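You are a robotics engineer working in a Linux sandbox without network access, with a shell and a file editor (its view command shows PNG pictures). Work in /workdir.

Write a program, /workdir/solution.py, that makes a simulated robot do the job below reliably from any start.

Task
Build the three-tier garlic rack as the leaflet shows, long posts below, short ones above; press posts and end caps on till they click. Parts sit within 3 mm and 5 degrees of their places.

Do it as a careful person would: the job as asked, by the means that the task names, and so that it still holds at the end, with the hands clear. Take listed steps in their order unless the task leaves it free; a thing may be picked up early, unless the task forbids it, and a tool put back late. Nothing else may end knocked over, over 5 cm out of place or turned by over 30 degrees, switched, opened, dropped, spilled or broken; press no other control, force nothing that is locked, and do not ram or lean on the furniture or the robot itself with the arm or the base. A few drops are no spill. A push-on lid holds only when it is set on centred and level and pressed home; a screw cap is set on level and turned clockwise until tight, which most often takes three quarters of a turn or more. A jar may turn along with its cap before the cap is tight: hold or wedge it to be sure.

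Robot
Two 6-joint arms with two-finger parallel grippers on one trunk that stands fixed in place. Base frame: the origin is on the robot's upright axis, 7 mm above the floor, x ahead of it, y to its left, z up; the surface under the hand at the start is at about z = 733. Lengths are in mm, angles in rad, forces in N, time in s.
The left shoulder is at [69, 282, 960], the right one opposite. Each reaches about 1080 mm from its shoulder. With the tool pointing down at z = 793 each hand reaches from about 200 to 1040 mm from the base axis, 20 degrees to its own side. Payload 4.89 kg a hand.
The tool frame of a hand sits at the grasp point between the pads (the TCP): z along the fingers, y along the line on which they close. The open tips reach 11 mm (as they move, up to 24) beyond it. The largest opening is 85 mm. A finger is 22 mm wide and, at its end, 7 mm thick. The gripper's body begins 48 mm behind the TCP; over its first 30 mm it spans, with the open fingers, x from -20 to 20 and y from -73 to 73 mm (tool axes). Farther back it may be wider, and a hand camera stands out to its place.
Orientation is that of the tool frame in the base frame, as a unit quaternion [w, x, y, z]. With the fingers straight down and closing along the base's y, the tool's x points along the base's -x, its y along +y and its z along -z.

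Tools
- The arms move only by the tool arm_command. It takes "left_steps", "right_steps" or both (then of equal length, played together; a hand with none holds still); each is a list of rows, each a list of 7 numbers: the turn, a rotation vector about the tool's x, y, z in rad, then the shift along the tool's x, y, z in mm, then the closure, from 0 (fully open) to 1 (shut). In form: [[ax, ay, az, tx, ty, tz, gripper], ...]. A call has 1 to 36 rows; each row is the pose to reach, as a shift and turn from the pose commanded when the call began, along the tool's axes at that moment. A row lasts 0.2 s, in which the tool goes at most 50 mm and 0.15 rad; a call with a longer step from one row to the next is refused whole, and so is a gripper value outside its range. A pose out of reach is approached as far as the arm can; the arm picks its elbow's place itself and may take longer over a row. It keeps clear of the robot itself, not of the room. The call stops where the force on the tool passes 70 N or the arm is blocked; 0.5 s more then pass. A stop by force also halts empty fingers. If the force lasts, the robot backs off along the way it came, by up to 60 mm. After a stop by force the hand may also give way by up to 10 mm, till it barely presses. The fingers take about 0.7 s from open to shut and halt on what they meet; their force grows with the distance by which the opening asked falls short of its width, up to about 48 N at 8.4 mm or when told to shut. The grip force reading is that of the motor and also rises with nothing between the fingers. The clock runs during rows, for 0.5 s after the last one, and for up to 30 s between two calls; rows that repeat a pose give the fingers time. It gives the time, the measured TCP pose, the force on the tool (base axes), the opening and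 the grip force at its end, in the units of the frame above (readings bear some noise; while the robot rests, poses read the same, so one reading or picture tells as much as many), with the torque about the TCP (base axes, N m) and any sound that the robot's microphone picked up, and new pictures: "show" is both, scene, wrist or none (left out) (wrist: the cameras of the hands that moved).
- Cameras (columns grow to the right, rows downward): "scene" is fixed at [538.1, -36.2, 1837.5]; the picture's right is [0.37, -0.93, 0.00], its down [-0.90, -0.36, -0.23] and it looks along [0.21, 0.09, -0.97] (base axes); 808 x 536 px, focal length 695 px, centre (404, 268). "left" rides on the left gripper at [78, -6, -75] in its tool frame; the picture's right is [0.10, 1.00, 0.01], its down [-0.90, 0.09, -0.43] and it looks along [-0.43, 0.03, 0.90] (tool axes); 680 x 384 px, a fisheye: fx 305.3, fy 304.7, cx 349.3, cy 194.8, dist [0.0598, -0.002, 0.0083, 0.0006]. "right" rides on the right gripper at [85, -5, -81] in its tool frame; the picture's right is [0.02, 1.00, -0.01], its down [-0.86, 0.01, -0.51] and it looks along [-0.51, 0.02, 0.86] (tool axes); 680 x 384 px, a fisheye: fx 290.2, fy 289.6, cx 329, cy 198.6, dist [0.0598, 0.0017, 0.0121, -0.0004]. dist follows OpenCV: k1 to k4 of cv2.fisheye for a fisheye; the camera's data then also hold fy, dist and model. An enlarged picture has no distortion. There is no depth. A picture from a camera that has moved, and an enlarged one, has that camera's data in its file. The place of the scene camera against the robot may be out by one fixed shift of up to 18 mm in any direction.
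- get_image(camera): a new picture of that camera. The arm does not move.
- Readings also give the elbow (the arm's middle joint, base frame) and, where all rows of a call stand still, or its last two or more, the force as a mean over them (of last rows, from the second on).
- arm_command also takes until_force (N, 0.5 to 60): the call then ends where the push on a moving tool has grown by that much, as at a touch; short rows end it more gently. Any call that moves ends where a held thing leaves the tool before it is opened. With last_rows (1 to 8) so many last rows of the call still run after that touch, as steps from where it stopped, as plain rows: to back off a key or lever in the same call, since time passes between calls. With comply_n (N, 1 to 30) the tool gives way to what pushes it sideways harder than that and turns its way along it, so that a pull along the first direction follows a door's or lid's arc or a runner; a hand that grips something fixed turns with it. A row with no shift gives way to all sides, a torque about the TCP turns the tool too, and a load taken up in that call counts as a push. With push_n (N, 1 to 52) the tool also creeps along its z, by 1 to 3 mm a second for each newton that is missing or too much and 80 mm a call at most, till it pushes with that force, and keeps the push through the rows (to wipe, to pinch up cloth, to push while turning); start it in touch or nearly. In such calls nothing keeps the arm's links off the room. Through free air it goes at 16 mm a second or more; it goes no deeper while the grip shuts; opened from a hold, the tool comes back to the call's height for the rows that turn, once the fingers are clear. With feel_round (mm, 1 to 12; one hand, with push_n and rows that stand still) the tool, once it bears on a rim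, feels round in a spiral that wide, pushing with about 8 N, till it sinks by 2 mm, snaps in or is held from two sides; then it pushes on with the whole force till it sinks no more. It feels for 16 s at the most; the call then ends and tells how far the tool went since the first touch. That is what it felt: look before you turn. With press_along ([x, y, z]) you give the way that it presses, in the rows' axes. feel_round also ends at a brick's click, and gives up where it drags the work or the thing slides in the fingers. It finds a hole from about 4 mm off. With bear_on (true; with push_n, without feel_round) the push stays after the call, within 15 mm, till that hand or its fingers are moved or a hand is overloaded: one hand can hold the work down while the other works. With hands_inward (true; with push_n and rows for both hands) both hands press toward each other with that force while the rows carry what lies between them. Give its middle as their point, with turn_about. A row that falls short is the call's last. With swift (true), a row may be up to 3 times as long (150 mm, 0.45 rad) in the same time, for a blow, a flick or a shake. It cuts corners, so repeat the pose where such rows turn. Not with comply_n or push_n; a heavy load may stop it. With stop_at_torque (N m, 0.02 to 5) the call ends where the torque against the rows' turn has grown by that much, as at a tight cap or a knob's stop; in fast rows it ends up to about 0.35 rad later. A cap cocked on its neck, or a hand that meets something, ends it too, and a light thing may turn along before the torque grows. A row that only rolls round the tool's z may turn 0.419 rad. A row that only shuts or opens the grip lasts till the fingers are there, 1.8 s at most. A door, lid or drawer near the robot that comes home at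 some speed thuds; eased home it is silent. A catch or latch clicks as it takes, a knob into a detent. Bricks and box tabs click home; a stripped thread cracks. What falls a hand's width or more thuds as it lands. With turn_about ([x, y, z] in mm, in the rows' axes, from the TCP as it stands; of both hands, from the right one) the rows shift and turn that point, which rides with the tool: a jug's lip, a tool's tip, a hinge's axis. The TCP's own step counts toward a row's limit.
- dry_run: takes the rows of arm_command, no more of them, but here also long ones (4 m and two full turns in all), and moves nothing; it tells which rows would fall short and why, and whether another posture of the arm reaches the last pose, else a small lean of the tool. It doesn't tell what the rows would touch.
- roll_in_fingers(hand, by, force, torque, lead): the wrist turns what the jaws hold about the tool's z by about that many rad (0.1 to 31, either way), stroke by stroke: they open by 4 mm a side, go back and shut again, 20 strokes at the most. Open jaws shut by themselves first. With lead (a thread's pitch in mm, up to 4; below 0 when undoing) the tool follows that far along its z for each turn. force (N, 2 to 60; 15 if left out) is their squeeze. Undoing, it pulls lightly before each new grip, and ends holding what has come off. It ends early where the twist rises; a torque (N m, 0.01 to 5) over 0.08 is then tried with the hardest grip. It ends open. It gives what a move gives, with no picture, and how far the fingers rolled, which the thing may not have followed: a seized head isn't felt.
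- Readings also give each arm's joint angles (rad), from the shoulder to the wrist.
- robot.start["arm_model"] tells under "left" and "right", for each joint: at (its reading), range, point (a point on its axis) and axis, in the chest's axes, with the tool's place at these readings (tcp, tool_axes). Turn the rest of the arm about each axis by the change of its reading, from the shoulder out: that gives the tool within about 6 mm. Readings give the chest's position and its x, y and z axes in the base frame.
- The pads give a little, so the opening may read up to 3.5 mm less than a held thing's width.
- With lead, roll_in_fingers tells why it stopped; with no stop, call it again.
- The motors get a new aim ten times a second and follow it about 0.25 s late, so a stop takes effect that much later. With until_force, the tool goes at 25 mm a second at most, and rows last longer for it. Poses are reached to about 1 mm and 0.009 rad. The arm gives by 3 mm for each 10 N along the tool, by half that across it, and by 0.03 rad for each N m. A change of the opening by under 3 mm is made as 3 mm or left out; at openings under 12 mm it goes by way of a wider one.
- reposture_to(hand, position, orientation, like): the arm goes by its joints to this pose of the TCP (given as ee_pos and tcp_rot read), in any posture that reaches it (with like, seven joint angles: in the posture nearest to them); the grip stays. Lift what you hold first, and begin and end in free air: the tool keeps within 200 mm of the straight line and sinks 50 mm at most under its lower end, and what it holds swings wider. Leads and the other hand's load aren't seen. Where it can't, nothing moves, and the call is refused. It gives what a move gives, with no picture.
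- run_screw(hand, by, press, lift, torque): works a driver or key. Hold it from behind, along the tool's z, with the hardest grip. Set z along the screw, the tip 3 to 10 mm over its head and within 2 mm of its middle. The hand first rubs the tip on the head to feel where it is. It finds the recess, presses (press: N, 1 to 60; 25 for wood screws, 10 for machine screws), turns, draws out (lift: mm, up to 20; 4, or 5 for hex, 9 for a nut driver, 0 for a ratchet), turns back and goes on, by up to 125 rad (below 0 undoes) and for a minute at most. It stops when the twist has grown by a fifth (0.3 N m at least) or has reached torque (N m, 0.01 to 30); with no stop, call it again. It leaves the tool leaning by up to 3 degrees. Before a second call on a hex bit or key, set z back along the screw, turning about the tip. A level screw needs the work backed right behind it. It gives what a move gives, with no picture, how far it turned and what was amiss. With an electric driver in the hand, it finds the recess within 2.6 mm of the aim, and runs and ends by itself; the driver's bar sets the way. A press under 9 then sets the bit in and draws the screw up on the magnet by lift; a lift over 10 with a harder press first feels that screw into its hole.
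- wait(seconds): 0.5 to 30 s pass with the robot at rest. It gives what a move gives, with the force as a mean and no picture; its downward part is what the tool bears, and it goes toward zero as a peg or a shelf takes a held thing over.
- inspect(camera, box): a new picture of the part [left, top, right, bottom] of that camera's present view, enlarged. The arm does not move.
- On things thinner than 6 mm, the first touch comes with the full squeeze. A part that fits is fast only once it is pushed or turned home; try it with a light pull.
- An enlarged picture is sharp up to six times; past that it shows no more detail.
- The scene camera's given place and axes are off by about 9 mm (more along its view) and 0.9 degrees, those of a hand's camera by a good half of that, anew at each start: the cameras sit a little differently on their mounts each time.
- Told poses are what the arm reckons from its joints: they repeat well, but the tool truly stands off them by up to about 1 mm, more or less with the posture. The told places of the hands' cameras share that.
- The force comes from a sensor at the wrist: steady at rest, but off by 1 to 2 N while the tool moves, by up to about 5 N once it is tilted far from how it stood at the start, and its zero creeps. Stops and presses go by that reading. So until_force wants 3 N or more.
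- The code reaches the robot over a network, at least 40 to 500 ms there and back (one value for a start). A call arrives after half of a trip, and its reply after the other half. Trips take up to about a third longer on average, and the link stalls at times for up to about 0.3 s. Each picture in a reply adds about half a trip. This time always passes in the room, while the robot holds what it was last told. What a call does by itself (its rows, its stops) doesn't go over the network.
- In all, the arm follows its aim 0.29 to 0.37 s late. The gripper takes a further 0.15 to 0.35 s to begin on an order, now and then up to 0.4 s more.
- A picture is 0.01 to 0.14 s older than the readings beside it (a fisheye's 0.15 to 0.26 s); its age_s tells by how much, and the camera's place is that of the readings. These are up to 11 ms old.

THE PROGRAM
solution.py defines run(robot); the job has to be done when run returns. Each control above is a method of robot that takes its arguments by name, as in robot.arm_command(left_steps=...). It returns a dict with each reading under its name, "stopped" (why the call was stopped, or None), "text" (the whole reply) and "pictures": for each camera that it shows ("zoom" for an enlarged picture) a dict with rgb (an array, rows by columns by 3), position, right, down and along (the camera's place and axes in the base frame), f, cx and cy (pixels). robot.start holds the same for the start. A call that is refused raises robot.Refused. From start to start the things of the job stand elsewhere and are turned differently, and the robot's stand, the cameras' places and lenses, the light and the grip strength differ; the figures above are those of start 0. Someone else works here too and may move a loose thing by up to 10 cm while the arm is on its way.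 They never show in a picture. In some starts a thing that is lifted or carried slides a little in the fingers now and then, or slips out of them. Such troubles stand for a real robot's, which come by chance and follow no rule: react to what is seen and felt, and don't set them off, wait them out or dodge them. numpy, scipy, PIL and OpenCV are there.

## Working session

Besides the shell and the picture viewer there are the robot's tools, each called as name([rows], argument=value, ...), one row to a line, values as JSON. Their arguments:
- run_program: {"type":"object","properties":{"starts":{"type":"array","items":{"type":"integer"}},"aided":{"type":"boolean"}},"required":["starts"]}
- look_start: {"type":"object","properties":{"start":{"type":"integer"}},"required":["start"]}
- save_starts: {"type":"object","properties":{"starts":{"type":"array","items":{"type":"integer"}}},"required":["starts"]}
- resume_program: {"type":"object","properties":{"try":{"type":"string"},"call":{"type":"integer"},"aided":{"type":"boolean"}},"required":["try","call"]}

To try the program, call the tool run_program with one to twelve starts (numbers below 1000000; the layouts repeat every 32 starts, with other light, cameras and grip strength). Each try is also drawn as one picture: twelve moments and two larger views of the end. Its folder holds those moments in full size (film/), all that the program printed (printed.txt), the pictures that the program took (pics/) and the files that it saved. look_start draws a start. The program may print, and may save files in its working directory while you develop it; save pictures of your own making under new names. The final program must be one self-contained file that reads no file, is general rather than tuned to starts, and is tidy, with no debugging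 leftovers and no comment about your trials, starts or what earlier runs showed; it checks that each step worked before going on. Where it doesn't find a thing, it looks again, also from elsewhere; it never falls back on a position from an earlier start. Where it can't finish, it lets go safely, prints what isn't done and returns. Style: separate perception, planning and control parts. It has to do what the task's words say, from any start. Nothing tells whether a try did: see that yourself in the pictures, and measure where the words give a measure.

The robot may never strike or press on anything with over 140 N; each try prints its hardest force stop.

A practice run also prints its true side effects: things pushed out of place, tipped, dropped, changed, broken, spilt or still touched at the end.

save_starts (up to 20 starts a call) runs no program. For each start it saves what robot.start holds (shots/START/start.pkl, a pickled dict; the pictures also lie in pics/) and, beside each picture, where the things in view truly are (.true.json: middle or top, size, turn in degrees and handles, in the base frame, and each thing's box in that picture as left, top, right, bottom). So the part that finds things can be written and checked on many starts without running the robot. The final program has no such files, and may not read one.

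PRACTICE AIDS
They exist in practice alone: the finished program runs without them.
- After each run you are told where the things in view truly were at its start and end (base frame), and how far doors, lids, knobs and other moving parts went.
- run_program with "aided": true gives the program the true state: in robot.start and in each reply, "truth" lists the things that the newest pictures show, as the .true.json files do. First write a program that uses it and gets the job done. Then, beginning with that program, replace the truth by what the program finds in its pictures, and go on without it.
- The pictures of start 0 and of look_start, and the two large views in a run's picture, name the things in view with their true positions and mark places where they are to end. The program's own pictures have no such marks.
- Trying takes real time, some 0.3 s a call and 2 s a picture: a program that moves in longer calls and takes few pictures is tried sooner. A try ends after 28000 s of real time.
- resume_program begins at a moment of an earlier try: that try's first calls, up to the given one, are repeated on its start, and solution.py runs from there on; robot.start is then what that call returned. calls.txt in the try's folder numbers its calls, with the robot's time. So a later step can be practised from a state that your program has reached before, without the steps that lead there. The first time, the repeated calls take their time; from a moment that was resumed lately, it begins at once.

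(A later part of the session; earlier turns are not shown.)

```bash
cd /workdir && cat src/d_world.py; cat dev/lg.sh; cat dev/drops.py; sed -n 262,285p src/e_plan.py
```

```text
# ======================================================================================
# Perception: keeping track of the world
# ======================================================================================

TABLE_GUESS = 738.0  # only where the fit of the table's height begins
KIT = {**{f"{colour} basket": 1 for colour in COLOURS}, **dict.fromkeys(PARTS, 4), "leaflet": 1}


def calibrate(things, views, corrections, searches, others=()):
    """Fits things on the table together with its height, their scale and the cameras' mounts."""
    adjustment = Adjustment(things, views, ON_TABLE, others, calibrate=True)
    for search_mm in searches:
        adjustment.run(search_mm)
    for camera in {view.camera for view in views}:
        corrections[camera] = corrections[camera] + adjustment.change(camera)


def refit(thing, views, world, least_support=0.5):
    """Moves a thing to where the views show it, close to where it was; False if they don't."""
    others = [other for other in world.things if other is not thing]
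    centres, radii = thing.balls()
    on_table = abs((centres[:, 2] - radii).min() - world.ground) < 3 and not 0.01 < abs(thing.axis[2]) < 0.9999
    best, best_support = None, least_support
    for search_mm in (2, 9):
        seen = thing.copy()
        Adjustment([seen], views, ON_TABLE if on_table else FREE, others).run(search_mm)
        borne, shown = support(seen, views, others)
        if borne > best_support and shown > 0.25:
            best, best_support = seen, borne
        if best_support > 0.75:
            break
    if best:
        thing.pose = best.pose
    return best is not None


def recognise_cap(cap, view, world):
    """Gives a cap the posture that a close view bears out best; from afar, its postures look much alike."""
    others = [other for other in world.things if other is not cap]
    best, best_support = cap, support(cap.copy(shaded=True), [view], others)[0] + 0.1
    level = cap.middle[2] - (cap.radius if cap.lying else cap.length / 2)
    for rival in cap_postures(cap.middle, level, cap.scale) if best_support < 0.92 else ():
        Adjustment([rival], [view], ON_TABLE, others).run(7)
        borne, shown = support(rival.copy(shaded=True), [view], others)
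        if borne > max(best_support, 0.8) and shown > 0.5:
            best, best_support = rival, borne
    cap.pose = best.pose


def is_gone(thing, view, others):
    """Whether the view shows the place of a thing well, and nothing there."""
    outline = Outline(thing, view, others)
    return len(outline) > max(0.7 * outline.possible, 12) and outline.best_shift(3)[1] < 0.15


def slid_guesses(held, tool, view):
    """The likeliest poses to which a thing may have slid and turned between the pads."""
    steps = np.arange(-20, 21) * 0.6
    shifts = np.array([[x, 0, z] for x in steps for z in steps]) @ tool[:3, :3].T
    pads, guesses = shifted(tool, 12 * tool[:3, 2]), []
    for angle in np.arange(-12, 13) * min(1.5 / held.reach, 0.05):
        guess = held.copy(pads @ pose_of([0, 0, 0], turn([0, angle, 0])) @ np.linalg.inv(pads), shaded=True)
        outline = Outline(guess, view)
        if len(outline) >= 12:
            scores = outline.matches(view.project(outline.points + shifts[:, None]), 0.4 * outline.zoom)
            guess.position += shifts[np.argmax(scores)]
            guesses.append((scores.max(), guess))
    return [guess for _, guess in sorted(guesses, key=lambda pair: -pair[0])[:5]]


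def sight_held(held, tool, view):
    """Updates the pose of a held thing. It is taken to have slid only where the view clearly shows that."""
    best = held.copy(shaded=True)
    Adjustment([best], [view], NUDGED).run(0)
    best_support, whole = support(best, [view])
    if best_support < 0.9:
        best_support = max(best_support + 0.12, 0.65)
        for guess in slid_guesses(held, tool, view):
            Adjustment([guess], [view], SLID, axes=tool[:3, :3]).run(0)
            borne, shown = support(guess, [view])
            borne -= np.linalg.norm(guess.position - held.position) / 300
            if borne > best_support and shown > 0.7 * whole:
                best, best_support = guess, borne
    held.pose = best.pose


def sight_rack(world, views, held=()):
    """Updates the rack's place. Returns the small tilt with which these views see it besides, or None."""
    top = world.rack.top()
    others = [thing for thing in [*world.things, *held] if thing not in top]
    if support(top[0], views, top + others)[1] < 0.13:
        return np.eye(4)
    best, best_support = None, 0.6
    for search_mm in (0, 8):
        seen = [place.copy(shaded=place.kind in PARTS) for place in top]
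        if search_mm:
            Adjustment(seen, views, ON_TABLE, others, rigid=True).run(search_mm)
        for fine_mm in (2, 0):
            Adjustment(seen, views, NUDGED, others, rigid=True).run(fine_mm)
        borne, shown = np.transpose([support(member, views, seen + others) for member in seen])
        shown[0] *= 4
        if shown.sum() > 0.5 and borne @ shown > best_support * shown.sum():
            best, best_support = seen[0], borne @ shown / shown.sum()
        if best_support > 0.85:
            break
    if best is None:
        return None
    world.rack.follow(top[0], best)
    return best.pose @ np.linalg.inv(top[0].pose)


def missing(world):
    """How many of each of the kit's things are unaccounted for."""
    counts = {name: count - sum(thing.name == name for thing in world.things) for name, count in KIT.items()}
    return {name: count for name, count in counts.items() if count > 0}


def take_stock(world, views):
    """Confirms the known things and searches for the others: on the table, in the baskets and on the rack."""
    rack = world.rack
    if rack and rack.built and sight_rack(world, views) is None:
        top = rack.top()[0]
        seen = find_basket(views, top.colour, [top.position[2]], world.scale, [world.leaflet])
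        if seen:
            rack.follow(top, seen)
    world.loose = [thing for thing in world.loose
                   if refit(thing, views, world, 0.38) or support(thing, views, world.things)[1] < 0.25]
    seats = rack.open_places() if rack else []
    for colour in COLOURS:
        if f"{colour} basket" in missing(world):
            heights = [world.ground, *(seat.position[2] for seat in seats if seat.colour == colour)]
            basket = find_basket(views, colour, heights, world.scale, world.things)
            world.loose += [basket] if basket else []
    for seat in seats:
        part = seat.copy()
        if seat.name in missing(world) and refit(part, views, world, 0.65):
            world.loose.append(part)
    levels = [(world.ground, WORK_AREA)]
    levels += [(thing.position[2] + FLOOR_TOP * world.scale, thing.position[:2] + [[-110], [110]])
               for thing in world.things if thing.kind == "basket"]
    for level, area in levels:
        wanted = {name: count for name, count in missing(world).items() if name in PARTS}
        if wanted:
            world.loose += find_parts(views, level, world.scale, wanted, world.things, area)


def rough_world(view):
    """The large things as one view shows them, good enough for the hands to keep clear of them."""
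    baskets = first_baskets([view], TABLE_GUESS)
    return World(TABLE_GUESS + 20, 1.0, baskets, *(read_leaflet(view, TABLE_GUESS, baskets) or ()))


def first_world(views, corrections):
    """The world as the first views show it, or None if a basket or the leaflet can't be made out."""
    baskets = first_baskets(views, TABLE_GUESS)
    if len(baskets) < len(COLOURS):
        return None
    scale = np.median([basket.scale for basket in baskets])
    for basket in baskets:
        basket.scale = scale
    calibrate(baskets, views, corrections, (55, 5))
    readings = (read_leaflet(view, baskets[0].position[2], baskets) for view in views)
    reading = next((reading for reading in readings if reading), None)
    if not reading or min(support(basket, views, baskets)[0] for basket in baskets) < 0.7:
        return None
    world = World(baskets[0].position[2], baskets[0].scale, baskets, *reading)
    take_stock(world, views)
    resting = [thing for thing in world.loose if thing.upright and abs(thing.position[2] - world.ground) < 1]
    calibrate(resting, views, corrections, (0,), world.things)
    world.ground, world.scale = resting[0].position[2], resting[0].scale
    world.outline = ConvexHull(np.vstack([thing.balls()[0][:, :2] for thing in world.loose])).equations
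    return world

#!/bin/bash
# lg.sh run [grep args]  compact log
r=$1; shift
sed -e 's/stopped in row \([0-9]*\) (\(left\|right\) hand): the force on the tool changed.*/STOP\1/' -e "s/{'until_force': \([0-9.]*\)}/uf\1/" -e 's/  */ /g' -e 's/\[ /[/g' -e 's/ \]/]/g' -e 's/vs truth/vs/' /workdir/runs/$r/log.txt | cut -c1-${W:-170} | if [ $# -gt 0 ]; then grep "$@"; else cat; fi

# ---- dev: forced drops to exercise the recovery ----
import random
_aim3 = Job.aim
def _aim4(s, arm, goal, place):
    rng = _st.setdefault('rng', random.Random(int(abs(s.robot.start['left_ee_pos'][0] * 10 + s.robot.start['pictures']['scene']['position'][2] * 100))))
    if _st.get('drops', 0) < 5 and rng.random() < 0.25:
        _st['drops'] = _st.get('drops', 0) + 1; _st['drop'] = True
    return _aim3(s, arm, goal, place)
Job.aim = _aim4
_sd = Arm._send
def _send(s, poses, openings=None, **o):
    if _st.pop('drop', False) and s.held:
        k = _st['rng'].randint(3, max(3, min(len(poses) - 4, 12)))
        L('  DROP', s.held.name, 'at', placed(poses[k] @ s.hold, np.zeros((1, 3)))[0].round())
        poses, openings = poses[:k] + [poses[k]] * 8, [0] * k + [s.width + 16] * 4 + [0] * 4
    return _sd(s, poses, openings, **o)
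Arm._send = _send
    hidden = [np.isfinite(Balls(*arm.balls(pose, *arm.hand_balls(85))).first_hit(eye, table)).mean() for pose in poses]
    return poses[np.argmin(hidden + np.linalg.norm(shifts, axis=1) / 5000 + 0.05 * arm.strain(poses))]


def viewing_pose(arm, eye, aim, heading, obstacles, ground):
    """A tool pose whose camera, facing the heading, looks at the aim from as near to the eye as the arm gets."""
    inward = unit((arm.base - eye) * [1, 1, 0])
    shifts = np.array([pull * inward + rise * UP for pull in range(0, 400, 15) for rise in range(0, 250, 30)])
    along = unit(aim - eye - shifts)
    right = unit(np.cross(yawed(heading)[:, 0], along))
    poses = pose_of(eye + shifts, np.stack([right, np.cross(along, right), along], -1)) @ np.linalg.inv(arm.camera)
    centres, radii = arm.balls(poses, *arm.hand_balls(85))
    good = (arm.strain(poses) < 0.6) & (clearance(centres, radii, obstacles) > 25)
    good &= np.all(centres[..., 2] - radii > ground + HEADROOM + 20, axis=-1)
    return poses[good][np.argmin(np.linalg.norm(shifts[good], axis=1))] if good.any() else None


def sighting_pose(arm, place, goal, body, watched, obstacles):
    """A tool pose a little above the place, and aside if need be, that shows the watched things past the held one."""
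    ring = yawed(np.radians(np.arange(0, 360, 30)))[:, :, 0]
    shifts = SIGHTING_HEIGHT * UP + np.vstack([0 * UP, 45 * ring, 90 * ring, 135 * ring, 180 * ring])
    poses = pose_of(place[:3, 3] + shifts[:, None], yawed([0, -0.7, 0.7]) @ place[:3, :3]).reshape(-1, 4, 4)
    if not watched or goal.kind != "basket":
        return poses[0]
```

```bash
cd /workdir && W=200 dev/lg.sh 020_start197 | awk -F'[][ ]+' '{n=($1==""?$2:$1)} n>=107 && n<=125' | head -50; ls runs/020_start197 runs/020_start197/film
```

```text
[107 268] CARRY right short post [808. -203. 780.] -> [843. -116. 916.] seat lean 0/0 camz -0.0 cost 0.0
[109 272] refit short post True d [-0.2 -0.8 -0.] tilt [-0. -0. -0.] gap 0.8 sup [1. 1.] vs [2. 0.7 -0.2] tilt 0
[110 278] cmd r uf6.0 [808.3, -203.4, 795.9] F [0.0, -0.1, 0.3] w 36.3 
[111 279] DROP short post at [843. -116. 948.]
[113 284] held short post d [-0.5 -1.4 -0.2] tilt [0. 0. 0.] sup [0.16 0.54] vs [8.8 -0.2 21.1] tilt 10
[114 284] rack True d [-1. 0.8 0.1] rot [3. -3. 1.] sup [0.97 0.72] vs [1.2 0.3 -0.1] tilt 0
[114 284] aim [842.85 -113.87 967.51] w 19.2
[116 288] ARRIVE the right hand didn't get there (out of reach) from [842.5 -115.8 998.5] goal [842.85 -113.87 982.41] [-0. -0. -1.] at [843.2 -114.1 989.5] slack 40 roll 0.04 4
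[116 288] TEXT "time_s: 288.4\nleft_ee_pos: [479.3, 520.0, 1080.2]\nleft_tcp_rot: [0.002, 0.003, 1.0, 0.001]\nleft_force: [-0.2, 0.1, 0.1]\nleft_ft_torque: [0.0, 0.0, -0.01]\nleft_grip_width: 26.1\nle
[116 288] PRINT Looking again: the right hand didn't get there (out of reach).
[119 296] cmd r uf6.0 [808.5, -201.2, 794.5] F [-0.2, 0.4, 0.4] w 20.4 STOP9
runs/020_start197:
calls.txt
film
film.png
log.txt
pics
printed.txt
solution.py
views.pkl

runs/020_start197/film:
00_0s.png
01_34s.png
02_90s.png
03_117s.png
04_153s.png
05_200s.png
06_287s.png
07_384s.png
08_488s.png
09_617s.png
10_937s.png
11_1086s.png
```

```bash
cd /workdir && W=220 dev/lg.sh 020_start236 -n -E "CARRY|PRINT" | head -50
```

```text
4:[17 49] CARRY right short post [1066. -118. 749.] -> [758. -103. 749.] aside lean 38/10 camz -0.1 cost 3.2
8:[22 81] PRINT Looking again: the fingers didn't close on the short post.
11:[39 129] CARRY left long post [747. -155. 784.] -> [993. 44. 779.] seat lean 30/30 camz -0.5 cost 0.4
23:[55 170] CARRY left long post [846. 175. 784.] -> [891. 89. 778.] seat lean 10/10 camz -0.2 cost 0.0
30:[60 184] PRINT Looking again: the long post slipped out of the fingers.
36:[76 228] CARRY left long post [846. 176. 784.] -> [891. 89. 778.] seat lean 10/10 camz -0.2 cost 0.0
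48:[93 270] CARRY right long post [766. 125. 784.] -> [930. -96. 778.] seat lean 20/20 camz -0.3 cost 0.1
60:[108 304] CARRY right long post [793. -189. 784.] -> [829. -50. 778.] seat lean 0/0 camz -0.0 cost 0.0
72:[122 329] CARRY left yellow basket [764. 353. 764.] -> [911. -3. 857.] seat lean 20/20 camz -0.3 cost 0.3
80:[135 360] CARRY left short post [755. 186. 772.] -> [891. 89. 896.] seat lean 10/10 camz -0.2 cost 0.0
87:[140 376] PRINT Looking again: the short post slipped out of the fingers.
94:[156 419] CARRY right short post [714. 209. 749.] -> [994. 45. 897.] seat lean 40/50 camz -0.8 cost 0.2
106:[171 458] CARRY right short post [851. -158. 749.] -> [892. 90. 897.] seat lean 0/90 camz -1.0 cost 2.1
118:[185 489] CARRY right short post [772. -12. 772.] -> [831. -49. 897.] seat lean 10/10 camz -0.2 cost 0.0
130:[199 516] CARRY right yellow basket [913. -1. 882.] -> [858. 94. 858.] aside lean 30/30 camz -0.5 cost 0.6
131:[199 516] PRINT slide [-55. 95.26 0.]
136:[220 581] PRINT slid [-1.2 -0.44 -0.28]
137:[220 581] PRINT Looking again: no way is found to go on.
140:[238 634] PRINT Looking again: no way is found to go on.
143:[255 686] PRINT Looking again: no way is found to go on.
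146:[272 738] PRINT Looking again: no way is found to go on.
149:[289 790] PRINT Looking again: no way is found to go on.
152:[307 843] PRINT Looking again: no way is found to go on.
155:[324 895] PRINT Looking again: no way is found to go on.
158:[341 947] PRINT Looking again: no way is found to go on.
159:[343 960] PRINT Not done: a short post isn't on; a red basket isn't on; a cap isn't on; a cap isn't on; a cap isn't on; a cap isn't on.
```

```bash
cd /workdir && grep -n "TEXT" runs/020_start197/log.txt | cut -c1-1500; sed -n 105,130p runs/020_start197/calls.txt | cut -c1-250; W=220 dev/lg.sh 020_start236 | sed -n 1,12p
```

```text
80:[116 288]   TEXT "time_s: 288.4\nleft_ee_pos: [479.3, 520.0, 1080.2]\nleft_tcp_rot: [0.002, 0.003, 1.0, 0.001]\nleft_force: [-0.2, 0.1, 0.1]\nleft_ft_torque: [0.0, 0.0, -0.01]\nleft_grip_width: 26.1\nleft_grasp_force: 0.0\nleft_joint angles: [-0.55, -0.185, 0.0, 1.901, 1.717, 1.571, -0.553]\nleft_elbow: [-3.0, 373.0, 1378.1]\nright_ee_pos: [843.2, -114.1, 989.5]\nright_tcp_rot: [0.001, -0.084, 0.996, 0.0]\nright_force: [2.7, -0.1, 26.8]\nright_ft_torque: [-0.06, 0.21, 0.01]\nright_grip_width: 19.2\nright_grasp_force: 35.6\nright_joint angles: [0.211, 0.922, 0.0, 0.614, 1.538, 1.571, 0.042]\nright_elbow: [389.0, -342.1, 1217.0]\nright joints allow a turn about the tool's z of: [2.967, -2.967]\nchest position: [-0.6, 0.2, 960.1]\nchest axes: [[1.0, 0.0, 0.0007], [0.0, 1.0, -0.0001], [-0.0007, 0.0001, 1.0]]"
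96:[146 406]   TEXT "time_s: 406.2\nleft_ee_pos: [833.4, 173.0, 839.8]\nleft_tcp_rot: [0.0, 0.262, 0.965, 0.001]\nleft_force: [-1.0, -0.4, 1.9]\nleft_ft_torque: [0.09, -0.11, 0.01]\nleft_grip_width: 0.0\nleft_grasp_force: 28.1\nleft_joint angles: [0.143, 0.906, 0.0, 1.031, 1.939, 1.573, -0.386]\nleft_elbow: [390.0, 364.8, 1221.9]\nright_ee_pos: [482.0, -521.0, 1081.8]\nright_tcp_rot: [0.0, -0.005, 1.0, 0.0]\nright_force: [0.0, -0.3, -0.4]\nright_ft_torque: [0.03, -0.01, -0.01]\nright_grip_width: 85.2\nright_grasp_force: 0.0\nright_joint angles: [-0.548, -0.178, 0.0, 1.888, 1.71, 1.573, -0.557]\nright_elbow: [-0.9, -375.2, 1378.0]\nleft joints allow a turn about the tool's z of: [2.618, -3.316]\nchest position: [-0.2, 0.0, 959.9]\nchest axes: [[1.0, 0.0, 0.0002], [0.0, 1.0, 0.0], [-0.0002, 0.0, 1.0]]\nstopped in row 12 (left hand): the held thing left the tool; the commanded pose is now the measured one"
108:[169 507]   TEXT "time_s: 507.1\nleft_ee_pos: [648.5, 125.7, 919.5]\nleft_tcp_rot: [0.001, 0.134, 0.991, 0.001]\nleft_force: [-1.0, -0.2, 0.3]\nleft_mean force: [-0.95, -0.23, 0.2]\nleft_ft_torque: [0.04, -0.12, -0.01]\nleft_grip_width: 0.0\nleft_grasp_force: 29.1\nleft_joint angles: [0.26, 0.473, 0.0, 1.566, 2.042, 1.573, -0.009]\nleft_elbow: [246.1, 363.0, 1338.1]\nright_ee_pos: [479.5, -519.5, 1080.1]\nright_tcp_rot: [-0.002, -0.001, 1.0, -0.001]\nright_force: [0.0, 0.2, -1.0]\nright_mean force: [0.04, 0.21, -0.84]\nright_ft_torque: [-0.05, -0.01, -0.01]\nright_grip_width: 85.2\nright_grasp_force: 0.2\nright_joint angles: [-0.546, -0.183, 0.0, 1.897, 1.712, 1.574, -0.548]\nright_elbow: [-3.0, -374.1, 1378.1]\nleft joints allow a turn about the tool's z of: [2.967, -2.967]\nchest position: [-0.1, 0.0, 959.9]\nchest axes: [[1.0, 0.0, 0.0], [0.0, 1.0, 0.0], [0.0, 0.0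, 1.0]]\nheard: thud"
145:[252 854]   TEXT "time_s: 854.3\nleft_ee_pos: [838.2, 185.7, 915.6]\nleft_tcp_rot: [0.003, 0.002, 1.0, 0.0]\nleft_force: [-0.1, -0.5, -0.1]\nleft_mean force: [-0.26, -0.24, 0.16]\nleft_ft_torque: [0.05, -0.01, 0.0]\nleft_grip_width: 0.0\nleft_grasp_force: 28.8\nleft_joint angles: [0.127, 0.843, 0.0, 0.949, 1.799, 1.573, 0.122]\nleft_elbow: [373.9, 373.0, 1243.0]\nright_ee_pos: [482.5, -521.1, 1080.7]\nright_tcp_rot: [-0.001, -0.005, 1.0, -0.001]\nright_force: [0.1, 0.0, -0.5]\nright_mean force: [0.04, -0.05, -0.38]\nright_ft_torque: [-0.01, 0.02, 0.0]\nright_grip_width: 85.2\nright_grasp_force: 0.1\nright_joint angles: [-0.546, -0.176, 0.0, 1.888, 1.712, 1.574, -0.557]\nright_elbow: [0.1, -375.1, 1378.0]\nleft joints allow a turn about the tool's z of: [3.142, -2.793]\nchest position: [-0.1, 0.0, 959.9]\nchest axes: [[1.0, 0.0, 0.0], [0.0, 1.0, 0.0], [0.0, 0.0, 1.0]]\nheard: thud"
160:[280 964]   TEXT "time_s: 964.5\nleft_ee_pos: [837.6, 186.4, 918.1]\nleft_tcp_rot: [-0.001, 0.002, 1.0, -0.002]\nleft_force: [0.3, -1.1, -0.1]\nleft_ft_torque: [0.16, 0.05, 0.01]\nleft_grip_width: 0.0\nleft_grasp_force: 25.8\nleft_joint angles: [0.126, 0.843, 0.0, 0.937, 1.78, 1.567, 0.122]\nleft_elbow: [374.0, 373.2, 1242.1]\nright_ee_pos: [479.9, -519.6, 1080.8]\nright_tcp_rot: [-0.001, 0.0, 1.0, -0.001]\nright_force: [0.1, 0.2, -0.9]\nright_ft_torque: [-0.03, 0.0, -0.01]\nright_grip_width: 85.2\nright_grasp_force: 0.0\nright_joint angles: [-0.548, -0.183, 0.0, 1.895, 1.712, 1.573, -0.546]\nright_elbow: [-3.0, -374.0, 1377.8]\nleft joints allow a turn about the tool's z of: [3.142, -2.793]\nchest position: [0.0, 0.1, 959.9]\nchest axes: [[1.0, 0.0001, -0.0001], [-0.0001, 1.0, -0.0001], [0.0001, 0.0001, 1.0]]\nheard: thud\nstopped in row 16 (left hand): the held thing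 left the tool; the commanded pose is now the measured one"
105 264.2 s arm_command
106 266.0 s arm_command
107 267.5 s arm_command
108 272.4 s arm_command
109 272.7 s inspect
110 277.6 s arm_command
111 279.4 s arm_command
112 284.3 s arm_command
113 284.6 s inspect
114 285.2 s inspect
115 287.1 s arm_command
116 288.4 s arm_command
117 291.9 s arm_command
118 293.4 s arm_command
119 296.0 s arm_command
120 297.7 s arm_command
121 303.4 s arm_command
122 303.6 s inspect
123 308.6 s arm_command
124 308.9 s inspect
125 312.7 s arm_command
126 312.9 s inspect
127 320.4 s arm_command
128 320.6 s inspect
129 327.6 s arm_command
130 330.1 s arm_command
[17 49] stock 4s 7 missing {} new 
[17 49] first world 8s (np.float64(739.4), np.float64(174.7), ['green', 'yellow', 'red'], {}) {'scene': array([-9.37, -21.65, 22.47, 0.01, 0. , -0.]), 'left': array([-1.66, 3.89, -2.13, 0. , -0. , 0.]), 'right': array([-
[17 49] g [910.9 -3.2 763.6] 0.99 | y [764.2 353.1 763.6] 1.00 | r [856.2 -363.7 763.6] 0.97 | l [846. 174.8 783.5] 0.96 | l [766.1 125.5 783.5] 0.92 | l [793. -189.5 783.5] 0.86 | l [747.1 -154.8 783.5] 0.85 | s [772.2 
[17 49] CARRY right short post [1066. -118. 749.] -> [758. -103. 749.] aside lean 38/10 camz -0.1 cost 3.2
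[19 71] refit short post True d [0.8 -0.6 -0.] tilt [1. 0. -0.] gap 1.1 sup [0.94 1.] vs [-0.3 0.9 2.] tilt 90
[20 77] cmd r uf6.0 [1063.3, -119.3, 762.2] F [0.2, -2.1, 0.1] w 85.1 
[22 81] take failed: widths [85.1, 58.7, 83.2] wanted 64.8
[22 81] PRINT Looking again: the fingers didn't close on the short post.
[39 129] rack True d [-0.1 0. 0.1] rot [2. 3. 0.] sup [0.93 6.65] vs [-0.2 0.8 0.6] tilt 0
[39 129] stock 2s 7 missing {} new []
[39 129] CARRY left long post [747. -155. 784.] -> [993. 44. 779.] seat lean 30/30 camz -0.5 cost 0.4
[43 149] refit long post True d [-1.3 -0.2 -0.] tilt [-0. 0. 0.] gap 1.3 sup [0.76 0.74] vs [-1.3 0.2 0.5] tilt 0
```

View /workdir/runs/020_start197/film.png

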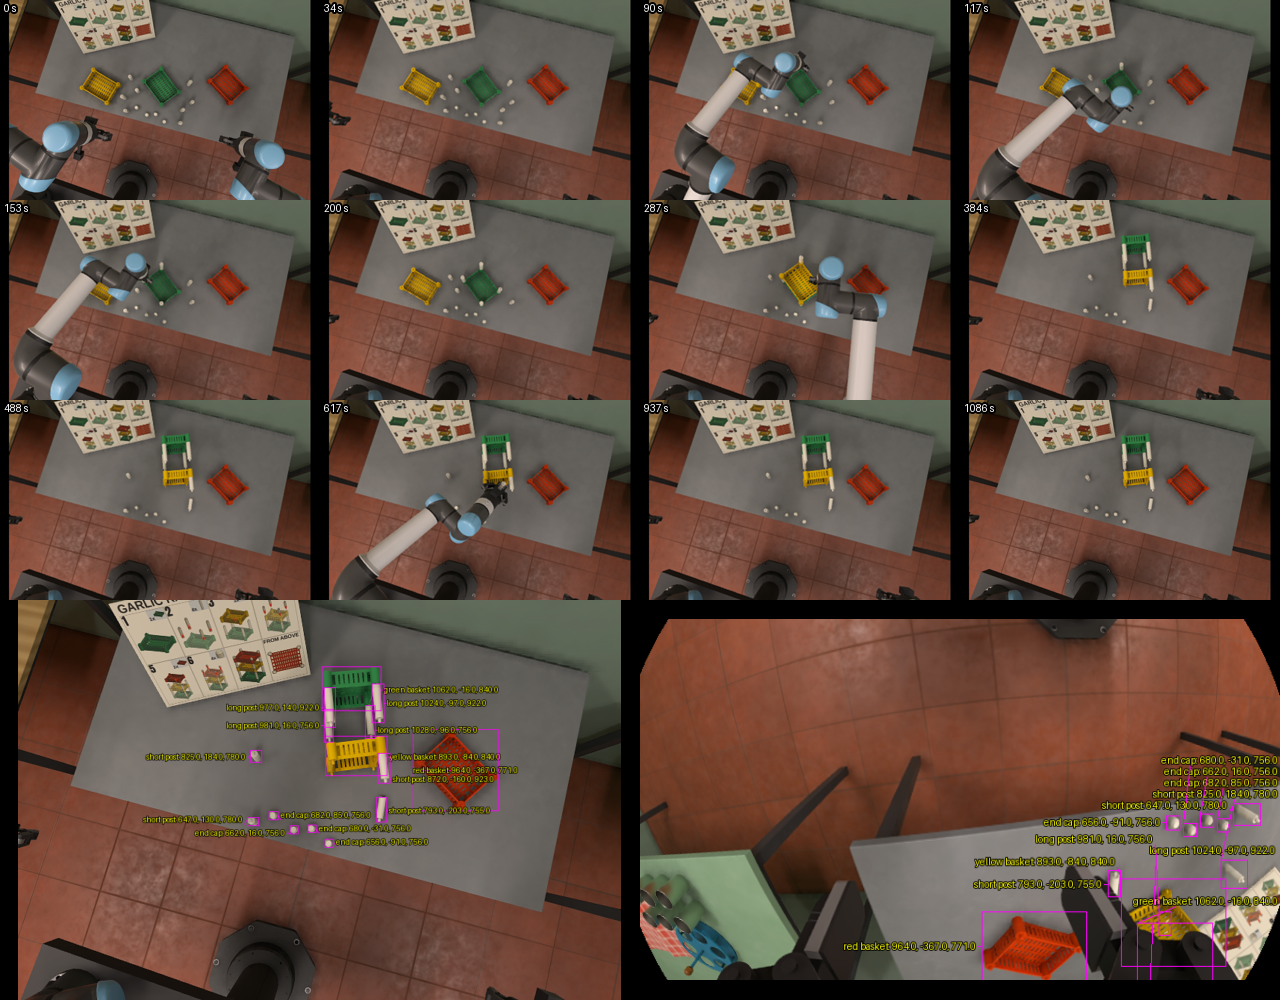

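```bash
cd /workdir && ls runs/020_start236/pics | head -30; sed -n 1,140p src/a_model.py
```

```text
000_left.json
000_left.png
000_right.json
000_right.png
000_scene.json
000_scene.png
004_zoom.json
004_zoom.png
007_zoom.json
007_zoom.png
009_zoom.json
009_zoom.png
012_zoom.json
012_zoom.png
018_zoom.json
018_zoom.png
020_zoom.json
020_zoom.png
023_zoom.json
023_zoom.png
026_zoom.json
026_zoom.png
034_zoom.json
034_zoom.png
037_zoom.json
037_zoom.png
039_zoom.json
039_zoom.png
042_zoom.json
042_zoom.png
"""Builds the three-tier garlic rack shown on the leaflet.

Parts of this file: the model of the things, perception, planning, control and the job itself.
Lengths are in mm, angles in rad and forces in N, all in the base frame unless said otherwise.
"""
from contextlib import suppress
from dataclasses import dataclass
from functools import lru_cache

import cv2
import numpy as np
from scipy.optimize import linear_sum_assignment
from scipy.spatial import ConvexHull
from scipy.spatial.transform import Rotation

# ======================================================================================
# Model: geometry and the shapes of the things
# ======================================================================================

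UP = np.array([0.0, 0.0, 1.0])
SIDES = ("left", "right")
COLOURS = ("green", "yellow", "red")
POSTS = ("long post", "short post")
PARTS = (*POSTS, "cap")

# Proportions of the kit at scale 1. The scale itself is measured at every start.
PITCH_X, PITCH_Y = 164.0, 120.0
BOSS_RADIUS, BOSS_HEIGHT = 12.0, 42.0
WALL_HALF, WALL_TOP, FLOOR_TOP = 2.0, 41.3, 4.0
PEG_RADIUS, PEG_HEIGHT, PEG_TIP_RADIUS, PEG_TIP_HEIGHT = 4.05, 9.9, 2.8, 2.0
POST_RADIUS, LONG_POST, SHORT_POST = 10.05, 85.0, 60.0
CAP_RADIUS, CAP_HEIGHT, CAP_TOP_RADIUS, CAP_SHOULDER = 11.0, 20.8, 7.15, 15.5
SHEET_WIDTH, SHEET_HEIGHT, SHEET_LEAN = 425.0, 308.0, 0.524
SEATED = 4.5  # nearer than this to its place, a thing is over its peg and not on top of it
CORNERS = np.array([[1, 1], [-1, 1], [-1, -1], [1, -1]])
WORK_AREA = np.array([[450.0, -800.0], [1250.0, 800.0]])


def unit(v):
    v = np.asarray(v, float)
    return v / np.maximum(np.linalg.norm(v, axis=-1, keepdims=True), 1e-12)


def turn(vector):
    """Rotation matrix (or matrices) of a rotation vector."""
    return Rotation.from_rotvec(vector).as_matrix()


def turn_vector(matrix):
    return Rotation.from_matrix(matrix).as_rotvec()


def yawed(angle):
    return turn(np.multiply.outer(angle, UP))


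def angle_between(a, b):
    return np.arccos(np.clip(np.sum(unit(a) * unit(b), axis=-1), -1.0, 1.0))


def pose_of(position, axes):
    """Homogeneous matrix (or matrices) of a frame."""
    pose = np.zeros(np.broadcast_shapes(np.shape(position)[:-1], np.shape(axes)[:-2]) + (4, 4))
    pose[..., :3, :3], pose[..., :3, 3], pose[..., 3, 3] = axes, position, 1
    return pose


def shifted(pose, shift):
    return pose_of(pose[..., :3, 3] + shift, pose[..., :3, :3])


def placed(pose, points):
    """Points given in a frame (or in each of several), in the base frame."""
    return points @ np.swapaxes(pose[..., :3, :3], -1, -2) + pose[..., None, :3, 3]


class Shape:
    """A solid of upright cones (x, y, z0, z1, r0, r1) and boxes (low corner, high corner)."""

    def __init__(self, cones=(), boxes=(), lines=()):
        self.cones = np.array(cones, float).reshape(-1, 6)
        self.boxes = np.array(boxes, float).reshape(-1, 2, 3)
        self.lines = np.array(lines, float).reshape(-1, 2, 3)
        extremes = [self.boxes.reshape(-1, 3)]
        for x, y, z0, z1, r, _ in self.cones:
            extremes.append([[x - r, y - r, z0], [x + r, y + r, z1]])
        extremes = np.vstack(extremes)
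        self.low, self.high = extremes.min(0), extremes.max(0)
        self.middle = (self.low + self.high) / 2
        self.reach = np.linalg.norm(self.high - self.low) / 2

    def first_hit(self, eye, rays):
        """Multiple of each ray at which it enters the solid; inf where it misses."""
        best = np.full(len(rays), np.inf)
        rays = np.where(np.abs(rays) < 1e-9, 1e-9, rays)
        if len(self.boxes):
            ends = (self.boxes - eye)[None] / rays[:, None, None, :]
            enter, leave = ends.min(2).max(2), ends.max(2).min(2)
            best = np.where((enter < leave) & (enter > 0), enter, np.inf).min(1)
        if len(self.cones):
            x, y, z0, z1, r0, r1 = self.cones.T
            dx, dy, dz = rays.T[:, :, None]
            ox, oy, slope = eye[0] - x, eye[1] - y, (r1 - r0) / (z1 - z0)
            radius = r0 + slope * (eye[2] - z0)
            a = dx * dx + dy * dy - (slope * dz) ** 2 + 1e-12
            b = ox * dx + oy * dy - radius * slope * dz
            square = b * b - a * (ox * ox + oy * oy - radius * radius)
            for sign, z, r in ((-1, z0, r0), (1, z1, r1)):
                side = (sign * np.sqrt(np.abs(square)) - b) / a
                height = eye[2] + side * dz
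                side = np.where((square > 0) & (height > z0) & (height < z1) & (side > 0), side, np.inf)
                end = (z - eye[2]) / dz
                end = np.where(((ox + end * dx) ** 2 + (oy + end * dy) ** 2 < r * r) & (end > 0), end, np.inf)
                best = np.minimum(best, np.minimum(side, end).min(1))
        return best

    def distance(self, points):
        """Distance of points from the solid, negative inside it."""
        best = np.full(len(points), np.inf)
        for low, high in self.boxes:
            gap = np.maximum(low - points, points - high)
            best = np.minimum(best, np.linalg.norm(np.maximum(gap, 0), axis=1) + np.minimum(gap.max(1), 0))
        for x, y, z0, z1, r, _ in self.cones:
            across = np.hypot(points[:, 0] - x, points[:, 1] - y) - r
            along = np.maximum(z0 - points[:, 2], points[:, 2] - z1)
            outside = np.hypot(np.maximum(across, 0), np.maximum(along, 0))
            best = np.minimum(best, outside + np.minimum(np.maximum(across, along), 0))
        return best

    def edges(self, eye):
        """Points on rims and outlines, their tangents and, on the rims of end faces, their radius vectors."""
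        rows = []
        for x, y, z0, z1, r0, r1 in self.cones:
            angles = np.linspace(0, 2 * np.pi, 32 if r0 > 6 else 12, endpoint=False)
            out = np.column_stack([np.cos(angles), np.sin(angles), 0 * angles])
            covered = np.any((np.abs(self.cones[:, 2] - z1) < 0.01) & (np.abs(self.cones[:, 4] - r1) < 0.01))
            rows.append(np.hstack([[x, y, z1] + r1 * out, np.cross(UP, out), r1 * out * (not covered)]))
            if z0 == 0:
                rows.append(np.hstack([[x, y, z0] + r0 * out, np.cross(UP, out), r0 * out]))
            radius = r0 + (r1 - r0) * (eye[2] - z0) / (z1 - z0)
```

```bash
cd /workdir && sed -n 140,413p src/a_model.py; cat dev/lib.py
```

```text
            radius = r0 + (r1 - r0) * (eye[2] - z0) / (z1 - z0)
            span = np.hypot(eye[0] - x, eye[1] - y)
            if span > abs(radius):
                for sign in (-1, 1):
                    angle = np.arctan2(eye[1] - y, eye[0] - x) + sign * np.arccos(radius / span)
                    way = np.array([np.cos(angle), np.sin(angle), 0])
                    rows.append(self._along([x, y, z0] + r0 * way, [x, y, z1] + r1 * way, 3.3))
        rows += [self._along(a, b, 5.3) for a, b in self.lines]
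        rows = np.vstack(rows)
        return rows[:, :3], rows[:, 3:6], rows[:, 6:]

    @staticmethod
    def _along(a, b, step):
        count = int(np.linalg.norm(b - a) / step) + 1
        points = a + np.outer((np.arange(count) + 0.5) / count, b - a)
        return np.hstack([points, np.tile(unit(b - a), (count, 1)), 0 * points])


def pegged(x, y, radius, height):
    """Cones of a cylinder with a peg on top."""
    neck = height + PEG_HEIGHT - PEG_TIP_HEIGHT
    return [(x, y, 0, height, radius, radius), (x, y, height, neck, PEG_RADIUS, PEG_RADIUS),
            (x, y, neck, height + PEG_HEIGHT, PEG_RADIUS, PEG_TIP_RADIUS)]


def basket_shape():
    half = np.array([PITCH_X, PITCH_Y]) / 2
    cones = [cone for corner in CORNERS * half for cone in pegged(*corner, BOSS_RADIUS, BOSS_HEIGHT)]
    boxes, lines = [([*-half, 0], [*half, FLOOR_TOP])], []
    for out in np.array([[1, 0], [-1, 0], [0, 1], [0, -1]]):
        along = np.abs(out[::-1])
        outer, inner = out * (half + WALL_HALF), out * (half - WALL_HALF)
        ends = np.array([[*(outer + along * half), WALL_TOP], [*(inner - along * half), 0]])
        boxes.append((ends.min(0), ends.max(0)))
        free = along * (half - BOSS_RADIUS)
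        lines += [([*(outer - free), z], [*(outer + free), z]) for z in (0, WALL_TOP)]
    return Shape(cones, boxes, lines)


@lru_cache(None)
def shape_of(kind):
    if kind == "basket":
        return basket_shape()
    if kind == "cap":
        return Shape([(0, 0, 0, CAP_SHOULDER, CAP_RADIUS, CAP_RADIUS),
                      (0, 0, CAP_SHOULDER, CAP_HEIGHT, CAP_RADIUS, CAP_TOP_RADIUS)])
    if kind == "leaflet":  # the room that the sheet and its prop take up
        return Shape(boxes=[([-6, -SHEET_WIDTH / 2 - 6, -10], [200, SHEET_WIDTH / 2 + 30, SHEET_HEIGHT + 15])])
    if kind == "sheet":
        rim = [[0, y * SHEET_WIDTH / 2, (z + 1) * SHEET_HEIGHT / 2] for y, z in CORNERS]
        return Shape(boxes=[(rim[2], np.add(rim[0], [0.5, 0, 0]))], lines=[(rim[i - 1], rim[i]) for i in range(4)])
    return Shape(pegged(0, 0, POST_RADIUS, LONG_POST if kind == "long post" else SHORT_POST))


@lru_cache(None)
def finger_shape(opening, margin):
    """What the fingers hide from the hand's camera, in the tool frame."""
    half, drop = opening / 2, finger_drop(opening)
    blocks = [([-11, half, -27 + drop], [11, half + 8, 11 + drop]),
              ([-11, half + 6, -27 + drop], [11, half + 15, -6 + drop]),
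              ([-18, half, -47 + drop], [18, half + 33, -25 + drop]),
              ([-20, half / 2, -90], [20, 73, -40 + drop]),
              ([-36, 0, -90], [36, 73, -60])]
    boxes = []
    for block in np.array(blocks):
        for ends in (block, block * [1, -1, 1]):
            boxes.append((ends.min(0) - margin, ends.max(0) + margin))
    return Shape(boxes=boxes)


def finger_drop(opening):
    """How much farther the fingers reach at this opening than when fully open."""
    return np.sqrt(57.5 ** 2 - (opening / 2 - 5.7) ** 2) - 44.3


class Thing:
    """A shape with a pose. The origin of a part is the middle of its foot, and its z is its axis."""

    def __init__(self, kind, position, axes=None, scale=1.0, colour="white", shape=None):
        self.kind, self.colour, self.scale = kind, colour, scale
        self.position = np.array(position, float)
        self.axes = np.eye(3) if axes is None else np.array(axes, float)
        self.shape = shape or shape_of(kind)
        self.shaded = False  # in the hand's shadow, a thing may be darker as well as brighter than what is behind it

    @property
    def name(self):
        return f"{self.colour} basket" if self.kind == "basket" else self.kind

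    @property
    def pose(self):
        return pose_of(self.position, self.axes)

    @pose.setter
    def pose(self, pose):
        self.position, self.axes = pose[:3, 3].copy(), pose[:3, :3].copy()

    @property
    def upright(self):
        return self.axis[2] > 0.9

    @property
    def lying(self):
        return abs(self.axis[2]) <= 0.9

    @property
    def middle(self):
        return self.to_world(self.shape.middle)

    @property
    def axis(self):
        return self.axes[:, 2]

    @property
    def reach(self):
        return self.scale * self.shape.reach

    @property
    def radius(self):
        return self.scale * self.shape.cones[0, 4]

    @property
    def length(self):
        return self.scale * self.shape.high[2]

    @property
    def body_height(self):
        """Height of the cylinder that the fingers can hold and that the next part sits on."""
        return self.scale * self.shape.cones[0, 3]

    def copy(self, move=np.eye(4), shaded=False):
        twin = Thing(self.kind, self.position, self.axes, self.scale, self.colour, self.shape)
        twin.pose, twin.shaded = move @ self.pose, shaded
        return twin

    def to_world(self, points):
        return self.position + self.scale * np.asarray(points) @ self.axes.T

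    def to_own(self, points):
        return (np.asarray(points) - self.position) @ self.axes / self.scale

    def first_hit(self, eye, points):
        """Share of the way from the eye to each point at which this thing is met."""
        rays, toward = points - eye, self.middle - eye
        near = toward @ toward - (unit(rays) @ toward) ** 2 < self.reach ** 2
        hits = np.full(len(rays), np.inf)
        if near.any():
            hits[near] = self.shape.first_hit(self.to_own(eye), rays[near] @ self.axes / self.scale)
        return hits

    def distance(self, points):
        return self.scale * self.shape.distance(self.to_own(points))

    def balls(self):
        """Centres and radii of balls that roughly fill the thing."""
        if self.kind == "basket":
            centres = [(x, y, BOSS_RADIUS) for x in np.linspace(-0.5, 0.5, 9) * PITCH_X
                       for y in np.linspace(-0.5, 0.5, 7) * PITCH_Y]
        else:
            radius = self.radius / self.scale
            centres = np.outer(np.linspace(radius, self.shape.high[2] - radius, 6), UP)
        return self.to_world(centres), np.full(len(centres), self.radius)

    def surroundings(self, margin):
        """Corners of a box round the thing, with a margin to the sides."""
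        margins = margin * np.where(np.abs(self.axes[2]) > 0.9, 0.15, 1) + 5
        half = (self.shape.high - self.shape.low) / 2 + margins / self.scale
        return self.to_world(self.shape.middle + half * [(x, y, z) for x, y in CORNERS for z in (-1, 1)])

    def move_onto(self, goal):
        """The least motion that lays this thing on the goal, given its symmetry."""
        if self.kind == "basket":
            flip = np.sign(self.axes[:, 0] @ goal.axes[:, 0])
            axes = goal.axes * [flip, flip, 1]
        else:
            axes = turn(unit(np.cross(self.axis, goal.axis)) * angle_between(self.axis, goal.axis)) @ self.axes
        return pose_of(goal.position, axes) @ np.linalg.inv(self.pose)

    def gap_to(self, goal):
        """How far the thing is from lying on the goal, where it is farthest."""
        points = self.surroundings(0)
        return np.linalg.norm(placed(self.move_onto(goal), points) - points, axis=1).max()


class Balls:
    """A body made of balls, as which the robot's links hide things and stand in the way."""

    def __init__(self, centres, radii):
        self.centres, self.radii = centres, radii
        self.middle = centres.mean(0)
        self.reach = np.max(np.linalg.norm(centres - self.middle, axis=1) + radii)

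    def first_hit(self, eye, points):
        length = np.linalg.norm(points - eye, axis=1, keepdims=True)
        along = (points - eye) / length @ (self.centres - eye).T
        met = (np.sum((self.centres - eye) ** 2, axis=1) - along ** 2 < self.radii ** 2) & (along > 0)
        return np.where(met, along / length, np.inf).min(1)

    def distance(self, points):
        return (np.linalg.norm(points[:, None] - self.centres, axis=2) - self.radii).min(1)


class Rack:
    """The places of the leaflet's rack on a site, step by step, and which of them are filled."""

    def __init__(self, site, order):
        self.steps, self.built = [], []
        foot = site.position
        for colour, kind in zip(order, PARTS):
            basket = Thing("basket", foot, site.axes, site.scale, colour)
            parts = [Thing(kind, basket.to_world([*corner, BOSS_HEIGHT]), site.axes, site.scale)
                     for corner in CORNERS * [PITCH_X / 2, PITCH_Y / 2]]
            self.steps += [[basket], parts]
            foot = foot + (basket.body_height + parts[0].body_height) * UP
        self.base = self.steps[0][0]
        self.places = [place for step in self.steps for place in step]

    def open_places(self):
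        """The empty places of the first step that isn't done."""
        steps = ([place for place in step if place not in self.built] for step in self.steps)
        return next((step for step in steps if step), [])

    def step_of(self, thing):
        return next(step for step in self.steps if step[0].name == thing.name)

    def built_before(self, thing):
        """What stands of the rack when this thing's turn comes."""
        earlier = self.places[:self.places.index(self.step_of(thing)[0])]
        return earlier + [place for place in self.built if place not in earlier]

    def top(self):
        """The highest basket that is built in, and the parts on it."""
        return self.built[max(i for i, place in enumerate(self.built) if place.kind == "basket"):]

    def follow(self, place, seen):
        """Shifts the rack and turns it about the upright so that one of its baskets is where it is seen."""
        way = place.move_onto(seen)[:3, 0]
        spin = yawed(np.arctan2(way[1], way[0]))
        move = pose_of(seen.position - spin @ place.position, spin)
        for member in self.places:
            member.pose = move @ member.pose


@dataclass
class World:
    """What is known of the table and the things on it."""
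    ground: float
    scale: float
    loose: list
    leaflet: Thing = None
    order: list = None
    outline: np.ndarray = None
    rack: Rack = None

    @property
    def things(self):
        return [*self.loose, *(self.rack.built if self.rack else []), *([self.leaflet] if self.leaflet else [])]

    @property
    def middle(self):
        """The point on the table round which the things lie."""
        if self.rack:
            return self.rack.base.position
        places = sorted((thing.position for thing in self.loose if thing.kind == "basket"), key=lambda place: place[1])
        return min(places[1:-1] or places, key=lambda place: abs(place[1]), default=[*WORK_AREA.mean(0), self.ground])

    def basket(self, colour):
        """The loose basket of this colour, or None."""
        return next((thing for thing in self.loose if thing.colour == colour), None)

    def inset(self, points):
        """How far points lie inside the part of the table that is known to bear things."""
        return -(points[..., :2] @ self.outline[:, :2].T + self.outline[:, 2]).max(-1)

import sys,types,glob,pickle,numpy as np,cv2,time
np.set_printoptions(suppress=True,linewidth=200,precision=3)
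S=types.ModuleType('S'); sys.modules['S']=S
for f in sorted(glob.glob('/workdir/src/*.py')): exec(compile(open(f).read(),f,'exec'),S.__dict__)
def draw(view,things,k=1,others=None):
    im=np.clip(view.rgb[:,:,::-1],0,255).astype(np.uint8).copy()
    im=cv2.resize(im,None,fx=k,fy=k,interpolation=cv2.INTER_CUBIC)
    for t in things:
        o=S.Outline(t,view,things if others is None else others)
        if len(o)<3: continue
        near=max(1,.5*o.zoom); off,d=o.offsets(near+1)
        for p,a,b in zip(o.pixels,off,d):
            cv2.circle(im,tuple(int(round(x)) for x in ((p+.5)*k-.5)*16),16,(255,255,0) if abs(a)<near and b>.15 else (255,0,255),-1,cv2.LINE_AA,4)
    return im
def from_truth(T):
    s=[t for t in T if 'basket' in t['name']][0]['size'][0]/188; out=[]
    for t in T:
        c=np.array(t['centre']); n=t['name']; z=t['foot_top_z'][0]
        if 'basket' in n: out.append(S.Thing('basket',[*c[:2],z],S.yawed(np.radians(t['yaw'])),s,n.split()[0]))
        elif n!='leaflet' and t['tilt']<30: out.append(S.Thing(n.replace('end ',''),[*c[:2],z],None,s))
    return out
def views_of(d):
    V=[]
    for x in d['data']:
        b=[]; c=x['cam']; st=x['state']
        if c!='scene':
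            q=st[c+'_tcp_rot']; b=[S.Thing('fingers',st[c+'_ee_pos'],S.Rotation.from_quat([*q[1:],q[0]]).as_matrix(),shape=S.finger_shape(round(st[c+'_grip_width']),2))]
        V.append(S.View(c,x['pic'],np.zeros(6),b))
    return V
def replay(run):
    """list of (record, View, World) of a traced run"""
    import json
    out=[]; R=pickle.load(open(f'/workdir/runs/{run}/views.pkl','rb')); files=sorted(glob.glob(f'/workdir/runs/{run}/pics/*_zoom.png'),key=lambda f:int(f.split('/')[-1].split('_')[0]))
    for r,f in zip(R,files): r['file']=f
    return {r['n']:r for r in R if 'file' in r}
def view(r,corr=None):
    pic=dict(r['pic'],rgb=cv2.imread(r['file'])[:,:,::-1]); c=r['cam']
    b=[S.Balls(*x) for x in r['balls']] if c=='scene' else [S.Thing('fingers',r['arms'][c][0][:3,3],r['arms'][c][0][:3,:3],shape=S.finger_shape(round(r['arms'][c][1]),1))]
    return S.View(c,pic,r['corr'] if corr is None else corr[c],b)
def world(r):
    w=r['world']; W=S.World(w['ground'],w['scale'],[S.Thing(*t) for t in w['loose']],S.Thing(*w['leaflet']),w['order'],w['outline'])
    if w['base']: W.rack=S.Rack(S.Thing(*w['base']),w['order']); W.rack.built=[W.rack.places[i] for i in w['built']]
    return W
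def held(r):
    h=r['arms'][r['cam']][2]; return h and S.Thing(*h)
def tile(ims,cols,w,out='/workdir/dev/t.jpg',labels=None):
    cells=[]
    for i,im in enumerate(ims):
        k=w/max(im.shape[:2]); im=cv2.resize(im,None,fx=k,fy=k,interpolation=cv2.INTER_AREA); c=np.zeros((w,w,3),np.uint8); c[:im.shape[0],:im.shape[1]]=im[:w,:w]
        if labels: cv2.putText(c,str(labels[i]),(4,16),0,.55,(0,255,255),1,cv2.LINE_AA)
        cells.append(c)
    while len(cells)%cols: cells.append(0*cells[0])
    cv2.imwrite(out,np.vstack([np.hstack(cells[i:i+cols]) for i in range(0,len(cells),cols)]))
```

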